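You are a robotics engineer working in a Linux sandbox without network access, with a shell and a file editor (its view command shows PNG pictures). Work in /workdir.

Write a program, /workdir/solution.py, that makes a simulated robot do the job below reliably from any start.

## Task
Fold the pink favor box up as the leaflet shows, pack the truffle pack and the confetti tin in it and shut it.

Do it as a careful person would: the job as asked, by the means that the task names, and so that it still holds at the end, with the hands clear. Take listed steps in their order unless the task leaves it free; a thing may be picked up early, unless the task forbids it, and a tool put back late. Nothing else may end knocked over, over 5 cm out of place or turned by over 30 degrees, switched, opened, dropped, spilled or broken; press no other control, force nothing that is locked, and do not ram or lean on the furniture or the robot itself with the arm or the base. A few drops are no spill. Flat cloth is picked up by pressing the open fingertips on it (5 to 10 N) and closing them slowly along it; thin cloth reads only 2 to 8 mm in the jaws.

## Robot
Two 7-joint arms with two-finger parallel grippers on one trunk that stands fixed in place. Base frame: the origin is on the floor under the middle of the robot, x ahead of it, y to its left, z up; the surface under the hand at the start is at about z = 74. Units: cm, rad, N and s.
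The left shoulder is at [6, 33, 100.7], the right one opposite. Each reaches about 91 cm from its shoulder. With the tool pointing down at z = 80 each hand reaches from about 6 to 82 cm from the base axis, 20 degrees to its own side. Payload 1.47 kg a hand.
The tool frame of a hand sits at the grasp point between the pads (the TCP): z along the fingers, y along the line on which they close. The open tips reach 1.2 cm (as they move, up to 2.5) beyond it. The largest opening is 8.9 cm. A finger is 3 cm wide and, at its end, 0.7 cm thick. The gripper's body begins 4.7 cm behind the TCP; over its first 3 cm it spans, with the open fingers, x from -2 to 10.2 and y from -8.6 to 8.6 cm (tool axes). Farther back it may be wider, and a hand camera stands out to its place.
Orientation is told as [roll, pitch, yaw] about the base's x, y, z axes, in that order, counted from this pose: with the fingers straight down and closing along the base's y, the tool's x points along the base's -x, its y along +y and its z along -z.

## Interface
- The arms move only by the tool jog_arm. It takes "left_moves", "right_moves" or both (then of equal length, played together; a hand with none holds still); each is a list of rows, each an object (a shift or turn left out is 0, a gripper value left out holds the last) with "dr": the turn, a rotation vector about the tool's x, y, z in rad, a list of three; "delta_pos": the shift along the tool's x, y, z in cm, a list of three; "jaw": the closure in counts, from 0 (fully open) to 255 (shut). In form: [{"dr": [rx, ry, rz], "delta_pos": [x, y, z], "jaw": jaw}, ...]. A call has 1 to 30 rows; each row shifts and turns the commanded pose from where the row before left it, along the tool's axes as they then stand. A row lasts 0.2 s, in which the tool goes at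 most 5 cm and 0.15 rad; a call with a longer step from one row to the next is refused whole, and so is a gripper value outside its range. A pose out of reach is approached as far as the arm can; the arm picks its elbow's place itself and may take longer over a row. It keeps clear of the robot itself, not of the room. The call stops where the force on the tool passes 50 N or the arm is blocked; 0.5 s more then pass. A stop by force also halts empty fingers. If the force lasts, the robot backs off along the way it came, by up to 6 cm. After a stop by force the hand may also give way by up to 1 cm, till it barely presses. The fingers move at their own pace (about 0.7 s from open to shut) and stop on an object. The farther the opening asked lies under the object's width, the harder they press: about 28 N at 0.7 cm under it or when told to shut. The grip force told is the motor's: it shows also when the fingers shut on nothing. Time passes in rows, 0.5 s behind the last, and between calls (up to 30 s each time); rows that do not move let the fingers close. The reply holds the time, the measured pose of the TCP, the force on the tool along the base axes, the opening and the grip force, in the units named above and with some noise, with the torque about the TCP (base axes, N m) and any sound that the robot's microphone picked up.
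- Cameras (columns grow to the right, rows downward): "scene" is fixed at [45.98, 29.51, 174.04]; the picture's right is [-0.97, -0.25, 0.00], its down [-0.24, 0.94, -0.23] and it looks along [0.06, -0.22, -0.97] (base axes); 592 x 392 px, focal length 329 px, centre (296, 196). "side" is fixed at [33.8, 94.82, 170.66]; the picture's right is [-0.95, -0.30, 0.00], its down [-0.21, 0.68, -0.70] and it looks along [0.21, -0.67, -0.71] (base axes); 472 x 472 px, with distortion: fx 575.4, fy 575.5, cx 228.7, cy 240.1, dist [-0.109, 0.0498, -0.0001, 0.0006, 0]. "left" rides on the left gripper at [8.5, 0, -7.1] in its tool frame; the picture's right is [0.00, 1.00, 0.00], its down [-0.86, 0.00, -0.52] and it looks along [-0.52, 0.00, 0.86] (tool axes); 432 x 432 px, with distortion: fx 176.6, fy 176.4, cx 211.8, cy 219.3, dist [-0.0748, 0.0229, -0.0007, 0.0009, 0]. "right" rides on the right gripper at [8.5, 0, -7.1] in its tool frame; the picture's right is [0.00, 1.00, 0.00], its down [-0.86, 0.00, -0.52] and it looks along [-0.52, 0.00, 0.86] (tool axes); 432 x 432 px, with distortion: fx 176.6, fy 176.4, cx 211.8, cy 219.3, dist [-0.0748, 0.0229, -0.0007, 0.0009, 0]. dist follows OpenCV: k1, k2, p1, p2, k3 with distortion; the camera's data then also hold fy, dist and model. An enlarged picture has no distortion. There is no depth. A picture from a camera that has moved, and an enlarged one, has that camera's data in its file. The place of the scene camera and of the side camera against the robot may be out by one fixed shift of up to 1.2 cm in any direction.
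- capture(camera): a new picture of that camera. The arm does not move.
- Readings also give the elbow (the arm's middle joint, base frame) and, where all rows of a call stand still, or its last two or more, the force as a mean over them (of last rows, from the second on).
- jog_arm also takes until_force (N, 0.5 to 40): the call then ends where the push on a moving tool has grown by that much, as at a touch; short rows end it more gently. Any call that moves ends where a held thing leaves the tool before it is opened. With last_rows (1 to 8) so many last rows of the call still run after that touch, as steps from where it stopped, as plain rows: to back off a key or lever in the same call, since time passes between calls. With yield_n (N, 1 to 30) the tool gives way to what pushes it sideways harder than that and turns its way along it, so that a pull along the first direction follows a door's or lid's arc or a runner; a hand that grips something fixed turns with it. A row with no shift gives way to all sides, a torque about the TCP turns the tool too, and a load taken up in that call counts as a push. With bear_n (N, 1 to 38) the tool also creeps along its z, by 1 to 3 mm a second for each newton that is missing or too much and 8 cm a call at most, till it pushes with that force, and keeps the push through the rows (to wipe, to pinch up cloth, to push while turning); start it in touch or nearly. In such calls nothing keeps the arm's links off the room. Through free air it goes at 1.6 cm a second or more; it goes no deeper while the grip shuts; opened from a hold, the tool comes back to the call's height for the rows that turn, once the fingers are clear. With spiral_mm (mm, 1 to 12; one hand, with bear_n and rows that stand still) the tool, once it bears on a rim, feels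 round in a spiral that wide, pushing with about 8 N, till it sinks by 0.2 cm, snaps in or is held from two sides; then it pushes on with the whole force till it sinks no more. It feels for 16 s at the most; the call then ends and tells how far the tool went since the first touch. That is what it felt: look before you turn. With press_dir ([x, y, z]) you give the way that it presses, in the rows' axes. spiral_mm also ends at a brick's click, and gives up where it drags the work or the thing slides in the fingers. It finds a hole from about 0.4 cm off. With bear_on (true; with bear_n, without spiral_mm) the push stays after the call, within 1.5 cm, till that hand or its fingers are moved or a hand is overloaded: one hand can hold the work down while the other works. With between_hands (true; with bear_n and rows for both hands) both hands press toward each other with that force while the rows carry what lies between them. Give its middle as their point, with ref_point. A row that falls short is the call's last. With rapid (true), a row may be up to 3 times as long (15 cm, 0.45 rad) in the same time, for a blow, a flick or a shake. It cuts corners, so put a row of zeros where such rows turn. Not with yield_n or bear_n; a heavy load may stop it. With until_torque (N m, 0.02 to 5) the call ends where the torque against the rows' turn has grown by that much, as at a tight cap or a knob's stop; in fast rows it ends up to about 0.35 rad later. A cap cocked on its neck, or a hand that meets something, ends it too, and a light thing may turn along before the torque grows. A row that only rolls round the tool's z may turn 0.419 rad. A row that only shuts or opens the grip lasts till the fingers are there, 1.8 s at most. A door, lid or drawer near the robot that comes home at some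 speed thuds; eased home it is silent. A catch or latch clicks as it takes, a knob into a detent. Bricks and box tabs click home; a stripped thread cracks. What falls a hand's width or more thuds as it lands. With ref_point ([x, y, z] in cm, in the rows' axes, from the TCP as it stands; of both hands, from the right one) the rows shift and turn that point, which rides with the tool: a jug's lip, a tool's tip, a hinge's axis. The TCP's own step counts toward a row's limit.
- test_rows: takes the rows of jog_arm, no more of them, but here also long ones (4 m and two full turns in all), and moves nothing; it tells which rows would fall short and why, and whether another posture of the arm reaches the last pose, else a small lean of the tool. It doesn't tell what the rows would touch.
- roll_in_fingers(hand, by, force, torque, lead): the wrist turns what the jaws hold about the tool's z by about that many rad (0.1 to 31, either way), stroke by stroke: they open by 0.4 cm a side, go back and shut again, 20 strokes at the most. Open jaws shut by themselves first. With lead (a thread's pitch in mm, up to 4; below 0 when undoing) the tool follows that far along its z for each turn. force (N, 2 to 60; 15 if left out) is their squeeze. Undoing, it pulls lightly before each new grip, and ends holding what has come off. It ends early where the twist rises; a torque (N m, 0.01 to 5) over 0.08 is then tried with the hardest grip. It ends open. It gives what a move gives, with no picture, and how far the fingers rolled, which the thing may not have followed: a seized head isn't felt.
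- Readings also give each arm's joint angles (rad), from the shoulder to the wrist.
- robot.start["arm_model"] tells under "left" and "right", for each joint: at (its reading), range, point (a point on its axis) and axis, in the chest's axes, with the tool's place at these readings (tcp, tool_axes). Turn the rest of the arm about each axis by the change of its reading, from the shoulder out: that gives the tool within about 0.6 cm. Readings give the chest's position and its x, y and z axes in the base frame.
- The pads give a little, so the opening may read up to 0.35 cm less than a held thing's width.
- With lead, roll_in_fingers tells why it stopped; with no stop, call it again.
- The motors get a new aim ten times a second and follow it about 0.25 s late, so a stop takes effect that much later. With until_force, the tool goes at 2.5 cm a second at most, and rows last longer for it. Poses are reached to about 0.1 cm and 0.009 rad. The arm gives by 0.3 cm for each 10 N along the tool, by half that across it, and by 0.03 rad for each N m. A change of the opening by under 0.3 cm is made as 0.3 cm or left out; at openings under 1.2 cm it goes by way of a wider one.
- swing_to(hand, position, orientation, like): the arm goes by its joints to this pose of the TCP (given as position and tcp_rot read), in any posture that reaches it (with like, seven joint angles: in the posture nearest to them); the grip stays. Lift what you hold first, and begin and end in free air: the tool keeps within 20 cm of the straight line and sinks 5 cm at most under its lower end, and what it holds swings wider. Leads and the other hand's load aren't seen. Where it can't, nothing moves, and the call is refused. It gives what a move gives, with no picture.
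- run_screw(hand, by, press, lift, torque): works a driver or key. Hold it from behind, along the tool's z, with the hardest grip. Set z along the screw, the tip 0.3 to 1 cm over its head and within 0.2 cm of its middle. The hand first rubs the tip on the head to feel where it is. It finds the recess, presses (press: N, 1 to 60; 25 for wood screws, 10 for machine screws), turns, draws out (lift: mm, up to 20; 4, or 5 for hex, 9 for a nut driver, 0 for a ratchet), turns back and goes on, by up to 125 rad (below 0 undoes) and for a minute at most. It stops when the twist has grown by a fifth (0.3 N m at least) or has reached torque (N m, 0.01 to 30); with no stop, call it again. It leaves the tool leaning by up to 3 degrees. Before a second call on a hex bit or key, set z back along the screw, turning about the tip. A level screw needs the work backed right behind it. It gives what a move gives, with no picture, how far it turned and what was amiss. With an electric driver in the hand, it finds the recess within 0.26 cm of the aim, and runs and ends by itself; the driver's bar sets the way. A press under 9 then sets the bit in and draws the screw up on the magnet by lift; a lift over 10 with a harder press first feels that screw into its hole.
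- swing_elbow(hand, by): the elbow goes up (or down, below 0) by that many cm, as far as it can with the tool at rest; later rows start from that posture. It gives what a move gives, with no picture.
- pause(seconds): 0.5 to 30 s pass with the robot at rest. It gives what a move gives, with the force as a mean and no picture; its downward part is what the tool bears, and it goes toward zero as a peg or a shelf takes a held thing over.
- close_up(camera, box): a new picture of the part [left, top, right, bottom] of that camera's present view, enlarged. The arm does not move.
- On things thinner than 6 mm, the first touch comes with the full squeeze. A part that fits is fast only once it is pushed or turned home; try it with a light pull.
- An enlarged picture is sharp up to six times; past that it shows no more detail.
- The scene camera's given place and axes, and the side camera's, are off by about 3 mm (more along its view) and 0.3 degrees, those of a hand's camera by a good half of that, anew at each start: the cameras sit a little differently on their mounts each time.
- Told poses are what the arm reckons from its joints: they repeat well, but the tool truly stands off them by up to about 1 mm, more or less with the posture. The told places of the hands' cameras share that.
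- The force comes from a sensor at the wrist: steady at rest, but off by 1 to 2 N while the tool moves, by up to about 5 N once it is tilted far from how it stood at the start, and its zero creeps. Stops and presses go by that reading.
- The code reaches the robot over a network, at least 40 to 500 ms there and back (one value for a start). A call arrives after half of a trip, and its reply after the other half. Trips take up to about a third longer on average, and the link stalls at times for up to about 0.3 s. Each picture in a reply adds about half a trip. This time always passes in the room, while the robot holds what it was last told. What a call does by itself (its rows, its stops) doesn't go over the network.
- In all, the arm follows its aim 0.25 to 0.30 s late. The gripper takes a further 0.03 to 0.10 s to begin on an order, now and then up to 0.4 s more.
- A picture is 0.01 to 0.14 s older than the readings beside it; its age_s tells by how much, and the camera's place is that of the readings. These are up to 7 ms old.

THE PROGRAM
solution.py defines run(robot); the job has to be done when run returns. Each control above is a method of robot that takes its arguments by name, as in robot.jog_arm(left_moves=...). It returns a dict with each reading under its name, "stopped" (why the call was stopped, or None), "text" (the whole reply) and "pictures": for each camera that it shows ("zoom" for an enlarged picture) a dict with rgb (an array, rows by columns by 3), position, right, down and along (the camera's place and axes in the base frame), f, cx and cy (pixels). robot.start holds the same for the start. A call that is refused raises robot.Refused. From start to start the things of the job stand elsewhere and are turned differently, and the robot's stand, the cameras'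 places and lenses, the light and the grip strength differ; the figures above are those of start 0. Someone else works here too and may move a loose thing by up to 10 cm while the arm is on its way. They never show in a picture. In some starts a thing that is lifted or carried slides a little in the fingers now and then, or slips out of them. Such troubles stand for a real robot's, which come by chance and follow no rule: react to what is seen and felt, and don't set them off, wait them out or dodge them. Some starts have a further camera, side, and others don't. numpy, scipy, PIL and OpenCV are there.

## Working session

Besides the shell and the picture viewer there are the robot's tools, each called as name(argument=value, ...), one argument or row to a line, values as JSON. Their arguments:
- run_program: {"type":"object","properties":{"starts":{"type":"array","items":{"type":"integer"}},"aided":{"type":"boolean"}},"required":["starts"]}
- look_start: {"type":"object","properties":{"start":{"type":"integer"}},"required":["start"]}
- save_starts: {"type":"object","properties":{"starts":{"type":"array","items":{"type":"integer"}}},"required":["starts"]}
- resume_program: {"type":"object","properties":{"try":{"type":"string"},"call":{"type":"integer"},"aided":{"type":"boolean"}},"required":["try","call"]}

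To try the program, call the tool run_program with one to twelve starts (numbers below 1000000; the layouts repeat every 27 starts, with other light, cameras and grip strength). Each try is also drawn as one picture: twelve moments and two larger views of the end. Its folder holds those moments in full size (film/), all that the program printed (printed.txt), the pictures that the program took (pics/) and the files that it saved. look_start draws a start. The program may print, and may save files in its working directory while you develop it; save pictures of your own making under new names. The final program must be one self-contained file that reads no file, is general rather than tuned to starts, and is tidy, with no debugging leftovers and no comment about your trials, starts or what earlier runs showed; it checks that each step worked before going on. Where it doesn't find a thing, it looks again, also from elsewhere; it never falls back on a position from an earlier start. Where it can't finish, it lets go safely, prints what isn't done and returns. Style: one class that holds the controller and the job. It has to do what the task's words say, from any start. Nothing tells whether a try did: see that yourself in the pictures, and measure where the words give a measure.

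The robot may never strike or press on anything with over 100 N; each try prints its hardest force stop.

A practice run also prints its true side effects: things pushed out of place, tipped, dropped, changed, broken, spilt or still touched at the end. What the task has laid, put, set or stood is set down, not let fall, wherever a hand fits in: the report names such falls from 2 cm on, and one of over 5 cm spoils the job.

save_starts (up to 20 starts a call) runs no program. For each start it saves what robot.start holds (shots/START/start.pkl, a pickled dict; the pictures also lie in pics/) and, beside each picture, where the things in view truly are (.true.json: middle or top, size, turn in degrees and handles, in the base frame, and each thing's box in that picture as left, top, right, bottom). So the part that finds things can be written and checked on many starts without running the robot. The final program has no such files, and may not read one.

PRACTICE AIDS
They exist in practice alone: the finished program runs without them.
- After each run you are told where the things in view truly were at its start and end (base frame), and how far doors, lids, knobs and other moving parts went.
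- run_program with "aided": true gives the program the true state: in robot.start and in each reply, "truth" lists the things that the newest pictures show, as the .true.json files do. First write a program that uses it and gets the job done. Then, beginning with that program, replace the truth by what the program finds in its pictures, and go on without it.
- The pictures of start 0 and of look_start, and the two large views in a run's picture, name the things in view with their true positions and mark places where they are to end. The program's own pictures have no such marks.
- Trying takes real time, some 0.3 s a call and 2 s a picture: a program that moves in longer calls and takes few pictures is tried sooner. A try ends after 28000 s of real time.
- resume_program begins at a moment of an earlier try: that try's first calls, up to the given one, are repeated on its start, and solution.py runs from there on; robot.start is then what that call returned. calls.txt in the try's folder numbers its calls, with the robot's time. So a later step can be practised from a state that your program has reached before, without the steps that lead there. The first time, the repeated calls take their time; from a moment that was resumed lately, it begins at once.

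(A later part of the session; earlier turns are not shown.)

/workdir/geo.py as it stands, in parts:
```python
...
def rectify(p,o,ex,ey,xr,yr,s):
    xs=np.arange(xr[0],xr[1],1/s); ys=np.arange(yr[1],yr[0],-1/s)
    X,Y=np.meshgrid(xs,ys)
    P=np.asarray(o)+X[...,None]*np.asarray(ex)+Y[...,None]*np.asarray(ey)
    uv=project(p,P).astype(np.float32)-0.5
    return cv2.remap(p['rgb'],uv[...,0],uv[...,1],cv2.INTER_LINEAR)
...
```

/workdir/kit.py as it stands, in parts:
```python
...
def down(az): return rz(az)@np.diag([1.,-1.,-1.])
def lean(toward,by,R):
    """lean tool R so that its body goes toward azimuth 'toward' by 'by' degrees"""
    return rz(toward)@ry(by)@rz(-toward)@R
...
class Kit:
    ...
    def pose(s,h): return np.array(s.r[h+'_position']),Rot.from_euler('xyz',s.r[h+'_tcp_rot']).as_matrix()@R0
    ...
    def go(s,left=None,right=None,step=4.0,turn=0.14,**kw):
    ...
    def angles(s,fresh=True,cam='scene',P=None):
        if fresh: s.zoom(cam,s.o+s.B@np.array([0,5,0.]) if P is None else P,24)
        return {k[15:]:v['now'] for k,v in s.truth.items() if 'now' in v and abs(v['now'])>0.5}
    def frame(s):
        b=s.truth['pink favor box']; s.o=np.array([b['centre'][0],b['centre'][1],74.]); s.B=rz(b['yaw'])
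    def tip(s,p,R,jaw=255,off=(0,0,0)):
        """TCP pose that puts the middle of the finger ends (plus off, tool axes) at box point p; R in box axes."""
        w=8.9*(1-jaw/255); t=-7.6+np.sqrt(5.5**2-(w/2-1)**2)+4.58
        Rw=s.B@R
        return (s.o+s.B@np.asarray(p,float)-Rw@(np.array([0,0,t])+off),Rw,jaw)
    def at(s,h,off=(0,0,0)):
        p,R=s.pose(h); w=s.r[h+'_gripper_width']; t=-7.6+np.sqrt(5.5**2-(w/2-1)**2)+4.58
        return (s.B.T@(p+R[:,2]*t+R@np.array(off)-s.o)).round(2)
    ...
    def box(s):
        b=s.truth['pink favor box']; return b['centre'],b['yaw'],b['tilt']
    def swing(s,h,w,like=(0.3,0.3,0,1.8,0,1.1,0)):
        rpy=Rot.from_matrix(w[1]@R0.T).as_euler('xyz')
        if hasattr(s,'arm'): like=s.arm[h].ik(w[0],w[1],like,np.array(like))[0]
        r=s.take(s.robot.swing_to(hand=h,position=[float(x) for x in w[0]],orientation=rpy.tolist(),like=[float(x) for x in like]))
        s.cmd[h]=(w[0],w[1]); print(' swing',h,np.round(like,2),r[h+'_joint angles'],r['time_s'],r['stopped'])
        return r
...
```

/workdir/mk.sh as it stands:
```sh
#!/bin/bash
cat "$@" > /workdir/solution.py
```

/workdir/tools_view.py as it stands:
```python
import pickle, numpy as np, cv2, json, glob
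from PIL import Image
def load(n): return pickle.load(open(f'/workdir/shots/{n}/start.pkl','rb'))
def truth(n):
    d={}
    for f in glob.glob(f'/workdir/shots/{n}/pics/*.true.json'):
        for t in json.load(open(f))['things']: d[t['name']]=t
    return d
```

run_program(
  starts=[20],
  aided=true,
)

```text
start 20: the program ran to its end; ended at 105 s after 44 calls; force stops 0; side effects: favor is still touched; picture: runs/015_start20/film.png
truly, at the start (base frame, cm): pink favor box middle [56.3, -4.6, 74.1], turned 0.0 degrees; truffle pack middle [54.7, -32.8, 74.9], turned 177.0 degrees; pink favor box inside top [56.3, -4.5, 74.3], turned 0.0 degrees; confetti tin middle [70.2, 27.6, 74.9], turned -93.0 degrees; pink favor box left front ear middle [44.8, -13.9, 74.1], turned to -0.0 degrees (shut 90.0, open 0.0); pink favor box inner wall middle [56.3, -20.5, 74.1], turned to -0.0 degrees (shut 90.0, open 0.0); pink favor box wall top middle [56.3, -17.4, 74.1], turned to -0.0 degrees (shut 90.0, open 0.0); pink favor box front wall middle [56.3, -14.2, 74.1], turned to -0.0 degrees (shut 90.0, open 0.0); pink favor box left side middle [44.8, -4.6, 74.1], turned to -0.0 degrees (shut 90.0, open 0.0); coupe glass middle [54.1, -41.7, 78.4], turned -90.0 degrees; pink favor box left back ear middle [44.8, 4.6, 74.1], turned to 0.0 degrees (shut 90.0, open 0.0); coupe glass middle [51.5, -51.5, 78.4], turned -90.0 degrees; pink favor box right front ear middle [67.8, -13.9, 74.1], turned to -0.0 degrees (shut 90.0, open 0.0); coupe glass middle [61.9, -48.1, 78.4], turned -90.0 degrees; coupe glass middle [69.3, -41.2, 78.4], turned -90.0 degrees; pink favor box back wall middle [56.3, 4.9, 74.1], turned to -0.0 degrees (shut 90.0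, open 0.0)
truly, at the end (base frame, cm): pink favor box middle [56.8, -4.9, 74.1], turned 0.0 degrees; truffle pack middle [54.7, -32.8, 74.9], turned 177.0 degrees; pink favor box inside top [56.7, -4.7, 74.3], turned 0.0 degrees; confetti tin middle [70.2, 27.6, 74.9], turned -93.0 degrees; pink favor box back wall middle [56.7, 4.6, 74.1], turned to 0.0 degrees (shut 90.0, open 0.0); pink favor box left side middle [45.2, -5.0, 74.2], turned to 0.0 degrees (shut 90.0, open 0.0); pink favor box left front ear middle [45.3, -14.3, 74.2], turned to -0.0 degrees (shut 90.0, open 0.0); pink favor box lid middle [56.6, 13.6, 74.1], turned to -0.0 degrees (shut 90.0, open 0.0); pink favor box right back ear middle [68.2, 4.4, 74.2], turned to 0.0 degrees (shut 90.0, open 0.0); pink favor box left back ear middle [45.2, 4.3, 74.2], turned to 0.0 degrees (shut 90.0, open 0.0); pink favor box front wall middle [56.8, -14.4, 74.2], turned to -0.0 degrees (shut 90.0, open 0.0); pink favor box right side middle [68.3, -4.8, 74.2], turned to 0.0 degrees (shut 90.0, open 0.0); pink favor box wall top middle [56.9, -17.6, 74.1], turned to 0.0 degrees (shut 90.0, open 0.0); pink favor box right lid wing middle [66.9, 14.0, 74.2], turned to 0.0 degrees (shut 90.0, open 0.0); pink favor box left lid wing middle [46.3, 13.8, 74.2], turned to 0.0 degrees (shut 90.0, open 0.0); pink favor box inner wall middle [56.9, -20.8, 74.1], turned to 0.0 degrees (shut 90.0, open 0.0)
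truly, parts that move: pink favor box left front ear turns from 90 (shut) to 0 (open) degrees: -0 at the start, -0 to -0 on the way, -0 at the end; pink favor box inner wall turns from 90 (shut) to 0 (open) degrees: -0 at the start, -0 to -0 on the way, 0 at the end; pink favor box wall top turns from 90 (shut) to 0 (open) degrees: -0 at the start, -0 to -0 on the way, 0 at the end; pink favor box front wall turns from 90 (shut) to 0 (open) degrees: -0 at the start, -0 to -0 on the way, -0 at the end; pink favor box left side turns from 90 (shut) to 0 (open) degrees: -0 at the start, -0 to -0 on the way, 0 at the end; pink favor box left back ear turns from 90 (shut) to 0 (open) degrees: 0 at the start, 0 to 0 on the way, 0 at the end; pink favor box right front ear turns from 90 (shut) to 0 (open) degrees: -0 at the start, -0 to -0 on the way, -0 at the end; pink favor box back wall turns from 90 (shut) to 0 (open) degrees: -0 at the start, -0 to -0 on the way, 0 at the end
 swing left [ 0.24  0.36  0.08  1.95  1.14  0.9  -2.04] [0.204, 0.358, 0.126, 1.953, 1.122, 0.885, -2.03] 6.0 None
 swing right [ 0.51 -0.05  0.07  2.   -0.02  1.17  2.16] [0.681, -0.051, -0.093, 1.997, -0.03, 1.169, 2.171] 12.2 None
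L [0.11 4.96 1.39] [-6.2  2.9 15.2]
[-14.28  -2.91  -0.02] [-1.3 -0.3  2.1]
[-14.17  -2.95  -0.03] [-3.7  0.2  3.5] 23.0
[-12.7   -3.08   2.78] [-0.1 -0.2 -0.1] [-2.6  1.2 14.8] {} ([56.7, -4.8, 74.1], 1.0, 0) 25.4
{}
[-14.02  -2.89   0.17] [-0.3 -0.8  0.2] {}
[-11.95  -2.86   2.54] [-0.3 -0.5 -0.4] {}
push 11.5 [-11.44  -2.88   3.54] [ 0.  -0.4  0. ] {} ([56.7, -4.9, 74.1], 0.0, 0)
   free {}
push 10 [-9.99 -2.83  3.47] [-0.1 -0.3 -0.1] {} ([56.7, -4.9, 74.1], 0.0, 0)
   free {}
push 8.8 [-8.72 -2.84  3.5 ] [-0.2 -0.3  0.1] {} ([56.7, -4.9, 74.1], 0.0, 0)
   free {}
   free {}
push 7.5 [-7.42 -2.93  3.48] [-0.2 -0.2  0. ] {} ([56.7, -4.9, 74.1], 0.0, 0)
   free {}
push 6 [-5.9  -2.85  2.46] [-0.3 -0.4  0.1] {} ([56.7, -4.9, 74.1], 0.0, 0)
   free {}
push 4.5 [-4.39 -2.87  1.78] [-0.2 -0.5  0.3] {} ([56.7, -4.9, 74.1], 0.0, 0)
   free {}
   free {}
```

```bash
cd /workdir; cat >> kit.py <<'E'
    def shift(s,h,d,**kw):
        p,R=s.cmd[h]; return s.go(**{h:(p+s.B@np.asarray(d,float),R)},**kw)
    def servo(s,h,F,gain=(0.035,0.035,0.03),n=6,tol=1.2,log=True):
        F=np.array(F,float); m=~np.isnan(F)
        for i in range(n):
            e=np.where(m,F-s.F(h),0)
            if np.abs(e).max()<tol: break
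            s.shift(h,-e*np.array(gain),step=0.3)
            if log: print('    servo',h,s.at(h),s.F(h),s.B.T@(s.pose(h)[0]-s.cmd[h][0]))
E
cat > e.py <<'E'
def run(robot):
    k=Kit(robot); k.frame()
    HL=lean(90,50,down(-90))
    off=(0,4.45,0)
    T=lambda p,l=2:k.tip(p,lean(180,l,down(-90)),0,off)
    k.swing('left',k.tip([0,5,15],HL,255)); k.swing('right',T([-15.5,-3,25]))
    k.go(left=k.tip([0,5,2],HL,255),right=T([-15.0,-3,10]))
    k.go(right=T([-15.0,-3,0.6]))
    k.go(left=k.tip([0,5,0.2],HL,255),until_force=3,step=0.2)
    k.servo('left',[0,0,25])
    k.go(right=[T([-15,-3,-0.15]),T([-14.2,-3,-0.15])],step=0.2); print(k.at('right',off),k.F('right'))
    k.servo('right',[-10,np.nan,2.5],tol=1)
    p,R=k.cmd['right']; c=k.B.T@(p-T([0,0,0])[0]); print(c,k.F('left'))
    w=[]
    for a in (4,8,13,18,24,30):
        t=np.radians(a); l=-8.65-c[0]; w.append(T([-8.65-l*np.cos(t),-3,c[2]*np.cos(t)+l*np.sin(t)]))
    k.go(right=w,step=1)
    print(k.at('right',off),k.F('right'),k.F('left'),k.angles(cam='side'),k.box(),k.r['time_s'])
    k.go(right=[T([-15.5,-3,2.7]),T([-15.5,-3,0.2])]); print(k.angles(cam='side'))
    k.go(right=T([-14.1,-3,0.2]),step=0.3);print(k.at('right',off),k.F('right'),k.angles(cam='side'))
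    k.go(right=[T([-13.7,-3,1.2],10),T([-13,-3,2],20),T([-12,-3,2.5],20)],step=0.5);print(k.at('right',off),k.F('right'),k.angles(cam='side'))
    for x in (11.5,10,8.8,7.5,6,4.5):
        z=3.5 if x>7 else 2.5 if x>5 else 1.8
        k.go(right=[T([-12,-3,3],20),T([-x,-3,z],10)],step=0.5)
        print('push',x,k.at('right',off),k.F('right'),k.angles(cam='side'),k.box())
        k.go(right=[T([-12,-3,2],20),T([-14,-3,1],20)],step=1)
        print('   free',k.angles(cam='side'))
        if x in(8.8,4.5):
            robot.pause(seconds=10)
            print('   free',k.angles(cam='side'))
E
./mk.sh kit.py e.py
```

```text
(no output)
```

run_program(
  starts=[20],
  aided=true,
)

```text
start 20: the program ran to its end; ended at 117 s after 54 calls; force stops 0; side effects: favor is still touched; picture: runs/016_start20/film.png
truly, at the start (base frame, cm): pink favor box middle [56.3, -4.6, 74.1], turned 0.0 degrees; truffle pack middle [54.7, -32.8, 74.9], turned 177.0 degrees; pink favor box inside top [56.3, -4.5, 74.3], turned 0.0 degrees; confetti tin middle [70.2, 27.6, 74.9], turned -93.0 degrees; pink favor box left front ear middle [44.8, -13.9, 74.1], turned to -0.0 degrees (shut 90.0, open 0.0); pink favor box inner wall middle [56.3, -20.5, 74.1], turned to -0.0 degrees (shut 90.0, open 0.0); pink favor box wall top middle [56.3, -17.4, 74.1], turned to -0.0 degrees (shut 90.0, open 0.0); pink favor box front wall middle [56.3, -14.2, 74.1], turned to -0.0 degrees (shut 90.0, open 0.0); pink favor box left side middle [44.8, -4.6, 74.1], turned to -0.0 degrees (shut 90.0, open 0.0); coupe glass middle [54.1, -41.7, 78.4], turned -90.0 degrees; pink favor box left back ear middle [44.8, 4.6, 74.1], turned to 0.0 degrees (shut 90.0, open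 0.0); coupe glass middle [51.5, -51.5, 78.4], turned -90.0 degrees; pink favor box right front ear middle [67.8, -13.9, 74.1], turned to -0.0 degrees (shut 90.0, open 0.0); coupe glass middle [61.9, -48.1, 78.4], turned -90.0 degrees; coupe glass middle [69.3, -41.2, 78.4], turned -90.0 degrees; pink favor box back wall middle [56.3, 4.9, 74.1], turned to -0.0 degrees (shut 90.0, open 0.0)
truly, at the end (base frame, cm): pink favor box middle [56.5, -4.7, 74.1], turned 1.0 degrees; truffle pack middle [54.7, -32.8, 74.9], turned 177.0 degrees; pink favor box inside top [56.5, -4.5, 74.3], turned 1.0 degrees; confetti tin middle [70.2, 27.6, 74.9], turned -93.0 degrees; pink favor box back wall middle [56.4, 4.8, 74.1], turned to 0.0 degrees (shut 90.0, open 0.0); pink favor box left side middle [45.0, -4.8, 74.5], turned to 6.3 degrees (shut 90.0, open 0.0); pink favor box left front ear middle [45.1, -14.1, 74.5], turned to -0.0 degrees (shut 90.0, open 0.0); pink favor box lid middle [56.3, 13.8, 74.1], turned to -0.0 degrees (shut 90.0, open 0.0); pink favor box left back ear middle [44.9, 4.4, 74.5], turned to 0.0 degrees (shut 90.0, open 0.0); pink favor box right back ear middle [67.9, 4.7, 74.1], turned to 0.0 degrees (shut 90.0, open 0.0); pink favor box front wall middle [56.6, -14.2, 74.2], turned to -0.0 degrees (shut 90.0, open 0.0); pink favor box right side middle [68.0, -4.6, 74.2], turned to 0.0 degrees (shut 90.0, open 0.0); pink favor box wall top middle [56.6, -17.4, 74.1], turned to 0.0 degrees (shut 90.0, open 0.0); pink favor box left lid wing middle [46.0, 14.0, 74.2], turned to 0.0 degrees (shut 90.0, open 0.0); pink favor box right lid wing middle [66.6, 14.2, 74.2], turned to 0.0 degrees (shut 90.0, open 0.0); pink favor box inner wall middle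 [56.7, -20.6, 74.1], turned to 0.0 degrees (shut 90.0, open 0.0)
truly, parts that move: pink favor box left front ear turns from 90 (shut) to 0 (open) degrees: -0 at the start, -0 to -0 on the way, -0 at the end; pink favor box inner wall turns from 90 (shut) to 0 (open) degrees: -0 at the start, -0 to -0 on the way, 0 at the end; pink favor box wall top turns from 90 (shut) to 0 (open) degrees: -0 at the start, -0 to -0 on the way, 0 at the end; pink favor box front wall turns from 90 (shut) to 0 (open) degrees: -0 at the start, -0 to -0 on the way, -0 at the end; pink favor box left side turns from 90 (shut) to 0 (open) degrees: -0 at the start, -0 to 23.7 on the way, 6.3 at the end; pink favor box left back ear turns from 90 (shut) to 0 (open) degrees: 0 at the start, 0 to 0 on the way, 0 at the end; pink favor box right front ear turns from 90 (shut) to 0 (open) degrees: -0 at the start, -0 to -0 on the way, -0 at the end; pink favor box back wall turns from 90 (shut) to 0 (open) degrees: -0 at the start, -0 to -0 on the way, 0 at the end
 swing left [ 0.24  0.36  0.08  1.95  1.14  0.9  -2.04] [0.22, 0.36, 0.106, 1.95, 1.127, 0.892, -2.033] 6.0 None
 swing right [ 0.51 -0.05  0.07  2.   -0.02  1.17  2.16] [0.688, -0.054, -0.099, 2.002, -0.033, 1.164, 2.168] 12.2 None
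    servo left [0.03 4.96 1.37] [-5.   1.6 11.6] [ 0.07 -0.01  0.71]
    servo left [0.06 4.95 1.39] [-4.4  1.5 17.2] [ 0.27 -0.07  1.12]
    servo left [0.05 4.94 1.38] [-4.1  1.5 20.1] [ 0.41 -0.13  1.35]
    servo left [0.05 4.95 1.39] [-2.3  0.4 22.1] [ 0.54 -0.17  1.5 ]
    servo left [0.04 4.95 1.38] [-2.8  1.  23.9] [ 0.62 -0.18  1.57]
    servo left [0.04 4.94 1.39] [-0.9  0.  22.9] [ 0.71 -0.22  1.61]
[-14.27  -2.92  -0.  ] [-1.4 -0.1  2.5]
    servo right [-9.73 -2.96  0.13] [-5.   0.3  3.8] [-0.27  0.04  0.11]
    servo right [-9.7  -2.97  0.12] [-8.3 -1.3  5.6] [-0.42  0.03  0.06]
    servo right [-9.68 -2.97  0.12] [-9.3 -0.7  4.3] [-0.46  0.03 -0.03]
    servo right [-9.66 -3.    0.12] [-8.9 -0.9  4.2] [-0.46 -0.   -0.08]
    servo right [-9.64 -3.02  0.13] [-8.2 -0.2  2.2] [-0.48 -0.02 -0.12]
    servo right [-9.61 -3.03  0.13] [-9.2 -1.9  3.1] [-0.51 -0.03 -0.12]
[-13.54  -3.     0.08] [ 0.5 -0.2 22.3]
[-13.53  -3.06   2.25] [-8.5 -0.1  0.4] [ 1.1 -0.8 22. ] {'left side': 23.7} ([56.5, -4.7, 74.1], 0.0, 0) 37.1
{'left side': 6.2}
[-14.06  -2.96   0.18] [ 0.  -0.4  0.1] {'left side': 6.2}
[-12.04  -2.99   2.52] [-0.4 -0.1 -0.2] {'left side': 6.2}
push 11.5 [-11.52  -3.02   3.52] [-0.3 -0.6 -0.1] {'left side': 6.2} ([56.5, -4.7, 74.1], 1.0, 0)
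   free {'left side': 6.2}
push 10 [-10.08  -3.     3.47] [-0.3 -0.6  0. ] {'left side': 6.3} ([56.5, -4.7, 74.1], 1.0, 0)
   free {'left side': 6.3}
push 8.8 [-8.81 -2.97  3.49] [ 0.   0.  -0.1] {'left side': 6.3} ([56.5, -4.7, 74.1], 1.0, 0)
   free {'left side': 6.3}
   free {'left side': 6.3}
push 7.5 [-7.46 -3.09  3.4 ] [ 0.  -0.5  0. ] {'left side': 6.3} ([56.5, -4.7, 74.1], 1.0, 0)
   free {'left side': 6.3}
push 6 [-5.9  -3.01  2.49] [-0.3 -0.2  0. ] {'left side': 6.3} ([56.5, -4.7, 74.1], 1.0, 0)
   free {'left side': 6.3}
push 4.5 [-4.4  -3.01  1.8 ] [-0.1 -0.4 -0.1] {'left side': 6.3} ([56.5, -4.7, 74.1], 1.0, 0)
   free {'left side': 6.3}
   free {'left side': 6.3}
```

```bash
cd /workdir; python3 - <<'E'
e=open('e.py').read()
e=e.replace("(4,8,13,18,24,30)","(4,8,13,18,24,30,36)")
a=e.index("    k.go(right=[T([-15.5,-3,2.7])"); b=e.index("    for x in (11.5")
e=e[:a]+'''    k.go(right=[T([-15.5,-3,2.7]),T([-15.5,-3,0.4],30)]); print(k.angles(cam='side'))
    k.go(right=T([-13.6,-3,0.4],30),step=0.3);print(k.at('right',off),k.F('right'),k.angles(cam='side'))
    k.go(right=[T([-13.2,-3,1.2],30),T([-12.7,-3,2],30),T([-12,-3,2.5],20)],step=0.5);print(k.at('right',off),k.F('right'),k.angles(cam='side'))
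'''+e[b:]
e=e.replace("k.servo('left',[0,0,25])","k.servo('left',[0,0,25],gain=(0.05,0.05,0.06),log=False)").replace("tol=1)","tol=1,log=False)")
open('e.py','w').write(e)
E
./mk.sh kit.py e.py
```

```text
(no output)
```

run_program(
  starts=[20],
  aided=true,
)

```text
start 20: the program ran to its end; ended at 117 s after 53 calls; force stops 0; side effects: favor is still touched; picture: runs/017_start20/film.png
truly, at the start (base frame, cm): pink favor box middle [56.3, -4.6, 74.1], turned 0.0 degrees; truffle pack middle [54.7, -32.8, 74.9], turned 177.0 degrees; pink favor box inside top [56.3, -4.5, 74.3], turned 0.0 degrees; confetti tin middle [70.2, 27.6, 74.9], turned -93.0 degrees; pink favor box left front ear middle [44.8, -13.9, 74.1], turned to -0.0 degrees (shut 90.0, open 0.0); pink favor box inner wall middle [56.3, -20.5, 74.1], turned to -0.0 degrees (shut 90.0, open 0.0); pink favor box wall top middle [56.3, -17.4, 74.1], turned to -0.0 degrees (shut 90.0, open 0.0); pink favor box front wall middle [56.3, -14.2, 74.1], turned to -0.0 degrees (shut 90.0, open 0.0); pink favor box left side middle [44.8, -4.6, 74.1], turned to -0.0 degrees (shut 90.0, open 0.0); coupe glass middle [54.1, -41.7, 78.4], turned -90.0 degrees; pink favor box left back ear middle [44.8, 4.6, 74.1], turned to 0.0 degrees (shut 90.0, open 0.0); coupe glass middle [51.5, -51.5, 78.4], turned -90.0 degrees; pink favor box right front ear middle [67.8, -13.9, 74.1], turned to -0.0 degrees (shut 90.0, open 0.0); coupe glass middle [61.9, -48.1, 78.4], turned -90.0 degrees; coupe glass middle [69.3, -41.2, 78.4], turned -90.0 degrees; pink favor box back wall middle [56.3, 4.9, 74.1], turned to -0.0 degrees (shut 90.0, open 0.0)
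truly, at the end (base frame, cm): pink favor box middle [57.3, -4.6, 74.1], turned 4.0 degrees; truffle pack middle [54.7, -32.8, 74.9], turned 177.0 degrees; pink favor box inside top [57.3, -4.4, 74.3], turned 4.0 degrees; confetti tin middle [70.2, 27.6, 74.9], turned -93.0 degrees; pink favor box left side middle [48.1, -5.2, 77.0], turned to 78.6 degrees (shut 90.0, open 0.0); pink favor box back wall middle [56.7, 4.9, 74.2], turned to 0.2 degrees (shut 90.0, open 0.0); pink favor box left front ear middle [48.6, -14.5, 76.9], turned to -3.2 degrees (shut 90.0, open 0.0); pink favor box left back ear middle [47.3, 4.0, 76.9], turned to -3.2 degrees (shut 90.0, open 0.0); pink favor box lid middle [56.0, 13.9, 74.2], turned to -0.2 degrees (shut 90.0, open 0.0); pink favor box right back ear middle [68.2, 5.4, 74.2], turned to 0.0 degrees (shut 90.0, open 0.0); pink favor box right side middle [68.8, -3.8, 74.2], turned to 0.0 degrees (shut 90.0, open 0.0); pink favor box front wall middle [58.0, -14.1, 74.2], turned to 0.3 degrees (shut 90.0, open 0.0); pink favor box wall top middle [58.2, -17.3, 74.2], turned to 0.0 degrees (shut 90.0, open 0.0); pink favor box left lid wing middle [45.7, 13.5, 74.2], turned to 0.0 degrees (shut 90.0, open 0.0); pink favor box right lid wing middle [66.3, 14.9, 74.2], turned to 0.0 degrees (shut 90.0, open 0.0); pink favor box inner wall middle [58.4, -20.4, 74.2], turned to -0.0 degrees (shut 90.0, open 0.0)
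truly, parts that move: pink favor box left front ear turns from 90 (shut) to 0 (open) degrees: -0 at the start, -15.7 to -0 on the way, -3.2 at the end; pink favor box inner wall turns from 90 (shut) to 0 (open) degrees: -0 at the start, -0 to -0 on the way, -0 at the end; pink favor box wall top turns from 90 (shut) to 0 (open) degrees: -0 at the start, -0 to -0 on the way, 0 at the end; pink favor box front wall turns from 90 (shut) to 0 (open) degrees: -0 at the start, -0 to 0.3 on the way, 0.3 at the end; pink favor box left side turns from 90 (shut) to 0 (open) degrees: -0 at the start, -0 to 142.3 on the way, 78.6 at the end; pink favor box left back ear turns from 90 (shut) to 0 (open) degrees: 0 at the start, -15.7 to 0 on the way, -3.2 at the end; pink favor box right front ear turns from 90 (shut) to 0 (open) degrees: -0 at the start, -0 to -0 on the way, -0 at the end; pink favor box back wall turns from 90 (shut) to 0 (open) degrees: -0 at the start, -0 to 0.2 on the way, 0.2 at the end
 swing left [ 0.24  0.36  0.08  1.95  1.14  0.9  -2.04] [0.208, 0.36, 0.12, 1.95, 1.126, 0.888, -2.033] 6.0 None
 swing right [ 0.51 -0.05  0.07  2.   -0.02  1.17  2.16] [0.688, -0.049, -0.101, 1.995, -0.024, 1.171, 2.168] 12.2 None
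[-14.29  -3.    -0.02] [-1.1  0.   2.3]
[-13.5  -3.    0.1] [ 1.3 -0.6 24.5]
[-13.26  -3.14   2.71] [-9.9 -1.5  1.5] [ 0.7  0.4 24.9] {'left side': 28.6} ([56.6, -4.8, 74.1], 0.0, 0) 37.5
{'left side': 9.2}
[-13.69  -2.98   0.33] [-0.9 -0.1 -0.3] {'left side': 9.2}
[-12.37  -3.08   2.47] [-6.7 -1.9  1.2] {'left side': 38.5}
push 11.5 [-11.57  -3.07   3.46] [-4.  -1.2  0.9] {'left side': 52.7} ([56.6, -4.8, 74.1], 1.0, 0)
   free {'left side': 25.2}
push 10 [-10.11  -2.99   3.48] [-3.1  0.4  1. ] {'left side': 68.5} ([56.6, -4.8, 74.1], 1.0, 0)
   free {'left side': 34.1}
push 8.8 [-8.94 -2.97  3.43] [-3.8  0.1  0.6] {'left side': 80.4} ([56.6, -4.8, 74.1], 1.0, 0)
   free {'left side': 40.5}
   free {'left side': 40.5}
push 7.5 [-7.67 -2.96  3.35] [-3.9  0.8 -0.9] {'left side': 102.0} ([56.6, -4.8, 74.1], 1.0, 0)
   free {'left side': 52.0}
push 6 [-6.11 -3.    2.46] [-3.6 -0.1  0.9] {'left side': 132.7} ([56.6, -4.8, 74.1], 1.0, 0)
   free {'left side': 70.0}
push 4.5 [-5.18 -2.93  1.9 ] [-15.   -2.7   6.9] {'left front ear': -15.7, 'left side': 142.3, 'left back ear': -15.7} ([57.4, -4.6, 74.1], 4.0, 0)
   free {'left front ear': -3.2, 'left side': 78.6, 'left back ear': -3.2}
   free {'left front ear': -3.2, 'left side': 78.6, 'left back ear': -3.2}
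```

```bash
cd /workdir; ls; ls runs
cat kit.py | sed -n 1,140p | wc -l
```

```text
e.py
geo.py
kit.py
mk.sh
pics
runs
sheet.py
shots
solution.py
start0
tmp
tools_view.py
003_start0
004_start11
005_start0
006_start0
007_start20
008_start20
009_start20
010_start20
011_start20
012_start20
013_start20
014_start20
015_start20
016_start20
017_start20
136
```

```bash
cd /workdir
python3 -c "
from geo import *
from tools_view import load
ims=[]
xr,yr=(-55,65),(25,100)
for n in range(27):
    p=load(n)['pictures']['scene']
    im=rectify(p,[0,0,74],[0,-1,0],[1,0,0],xr,yr,3.3)
    o=im.copy()
    for x in range(30,100,10): c=int((100-x)*3.3); cv2.line(o,(0,c),(400,c),(255,255,0),1); 
    for y in range(-40,70,20): c=int((y+55)*3.3); cv2.line(o,(c,0),(c,400),(255,255,0) if y else (255,0,0),1)
    im=cv2.addWeighted(im,0.7,o,0.3,0); cv2.putText(im,str(n),(3,15),0,0.5,(0,255,255),2); ims.append(im)
ims.append(ims[0]*0)
Image.fromarray(np.vstack([np.hstack(ims[i:i+4]) for i in range(0,28,4)])).save('tmp/a.png')
"
```

```text
(no output)
```

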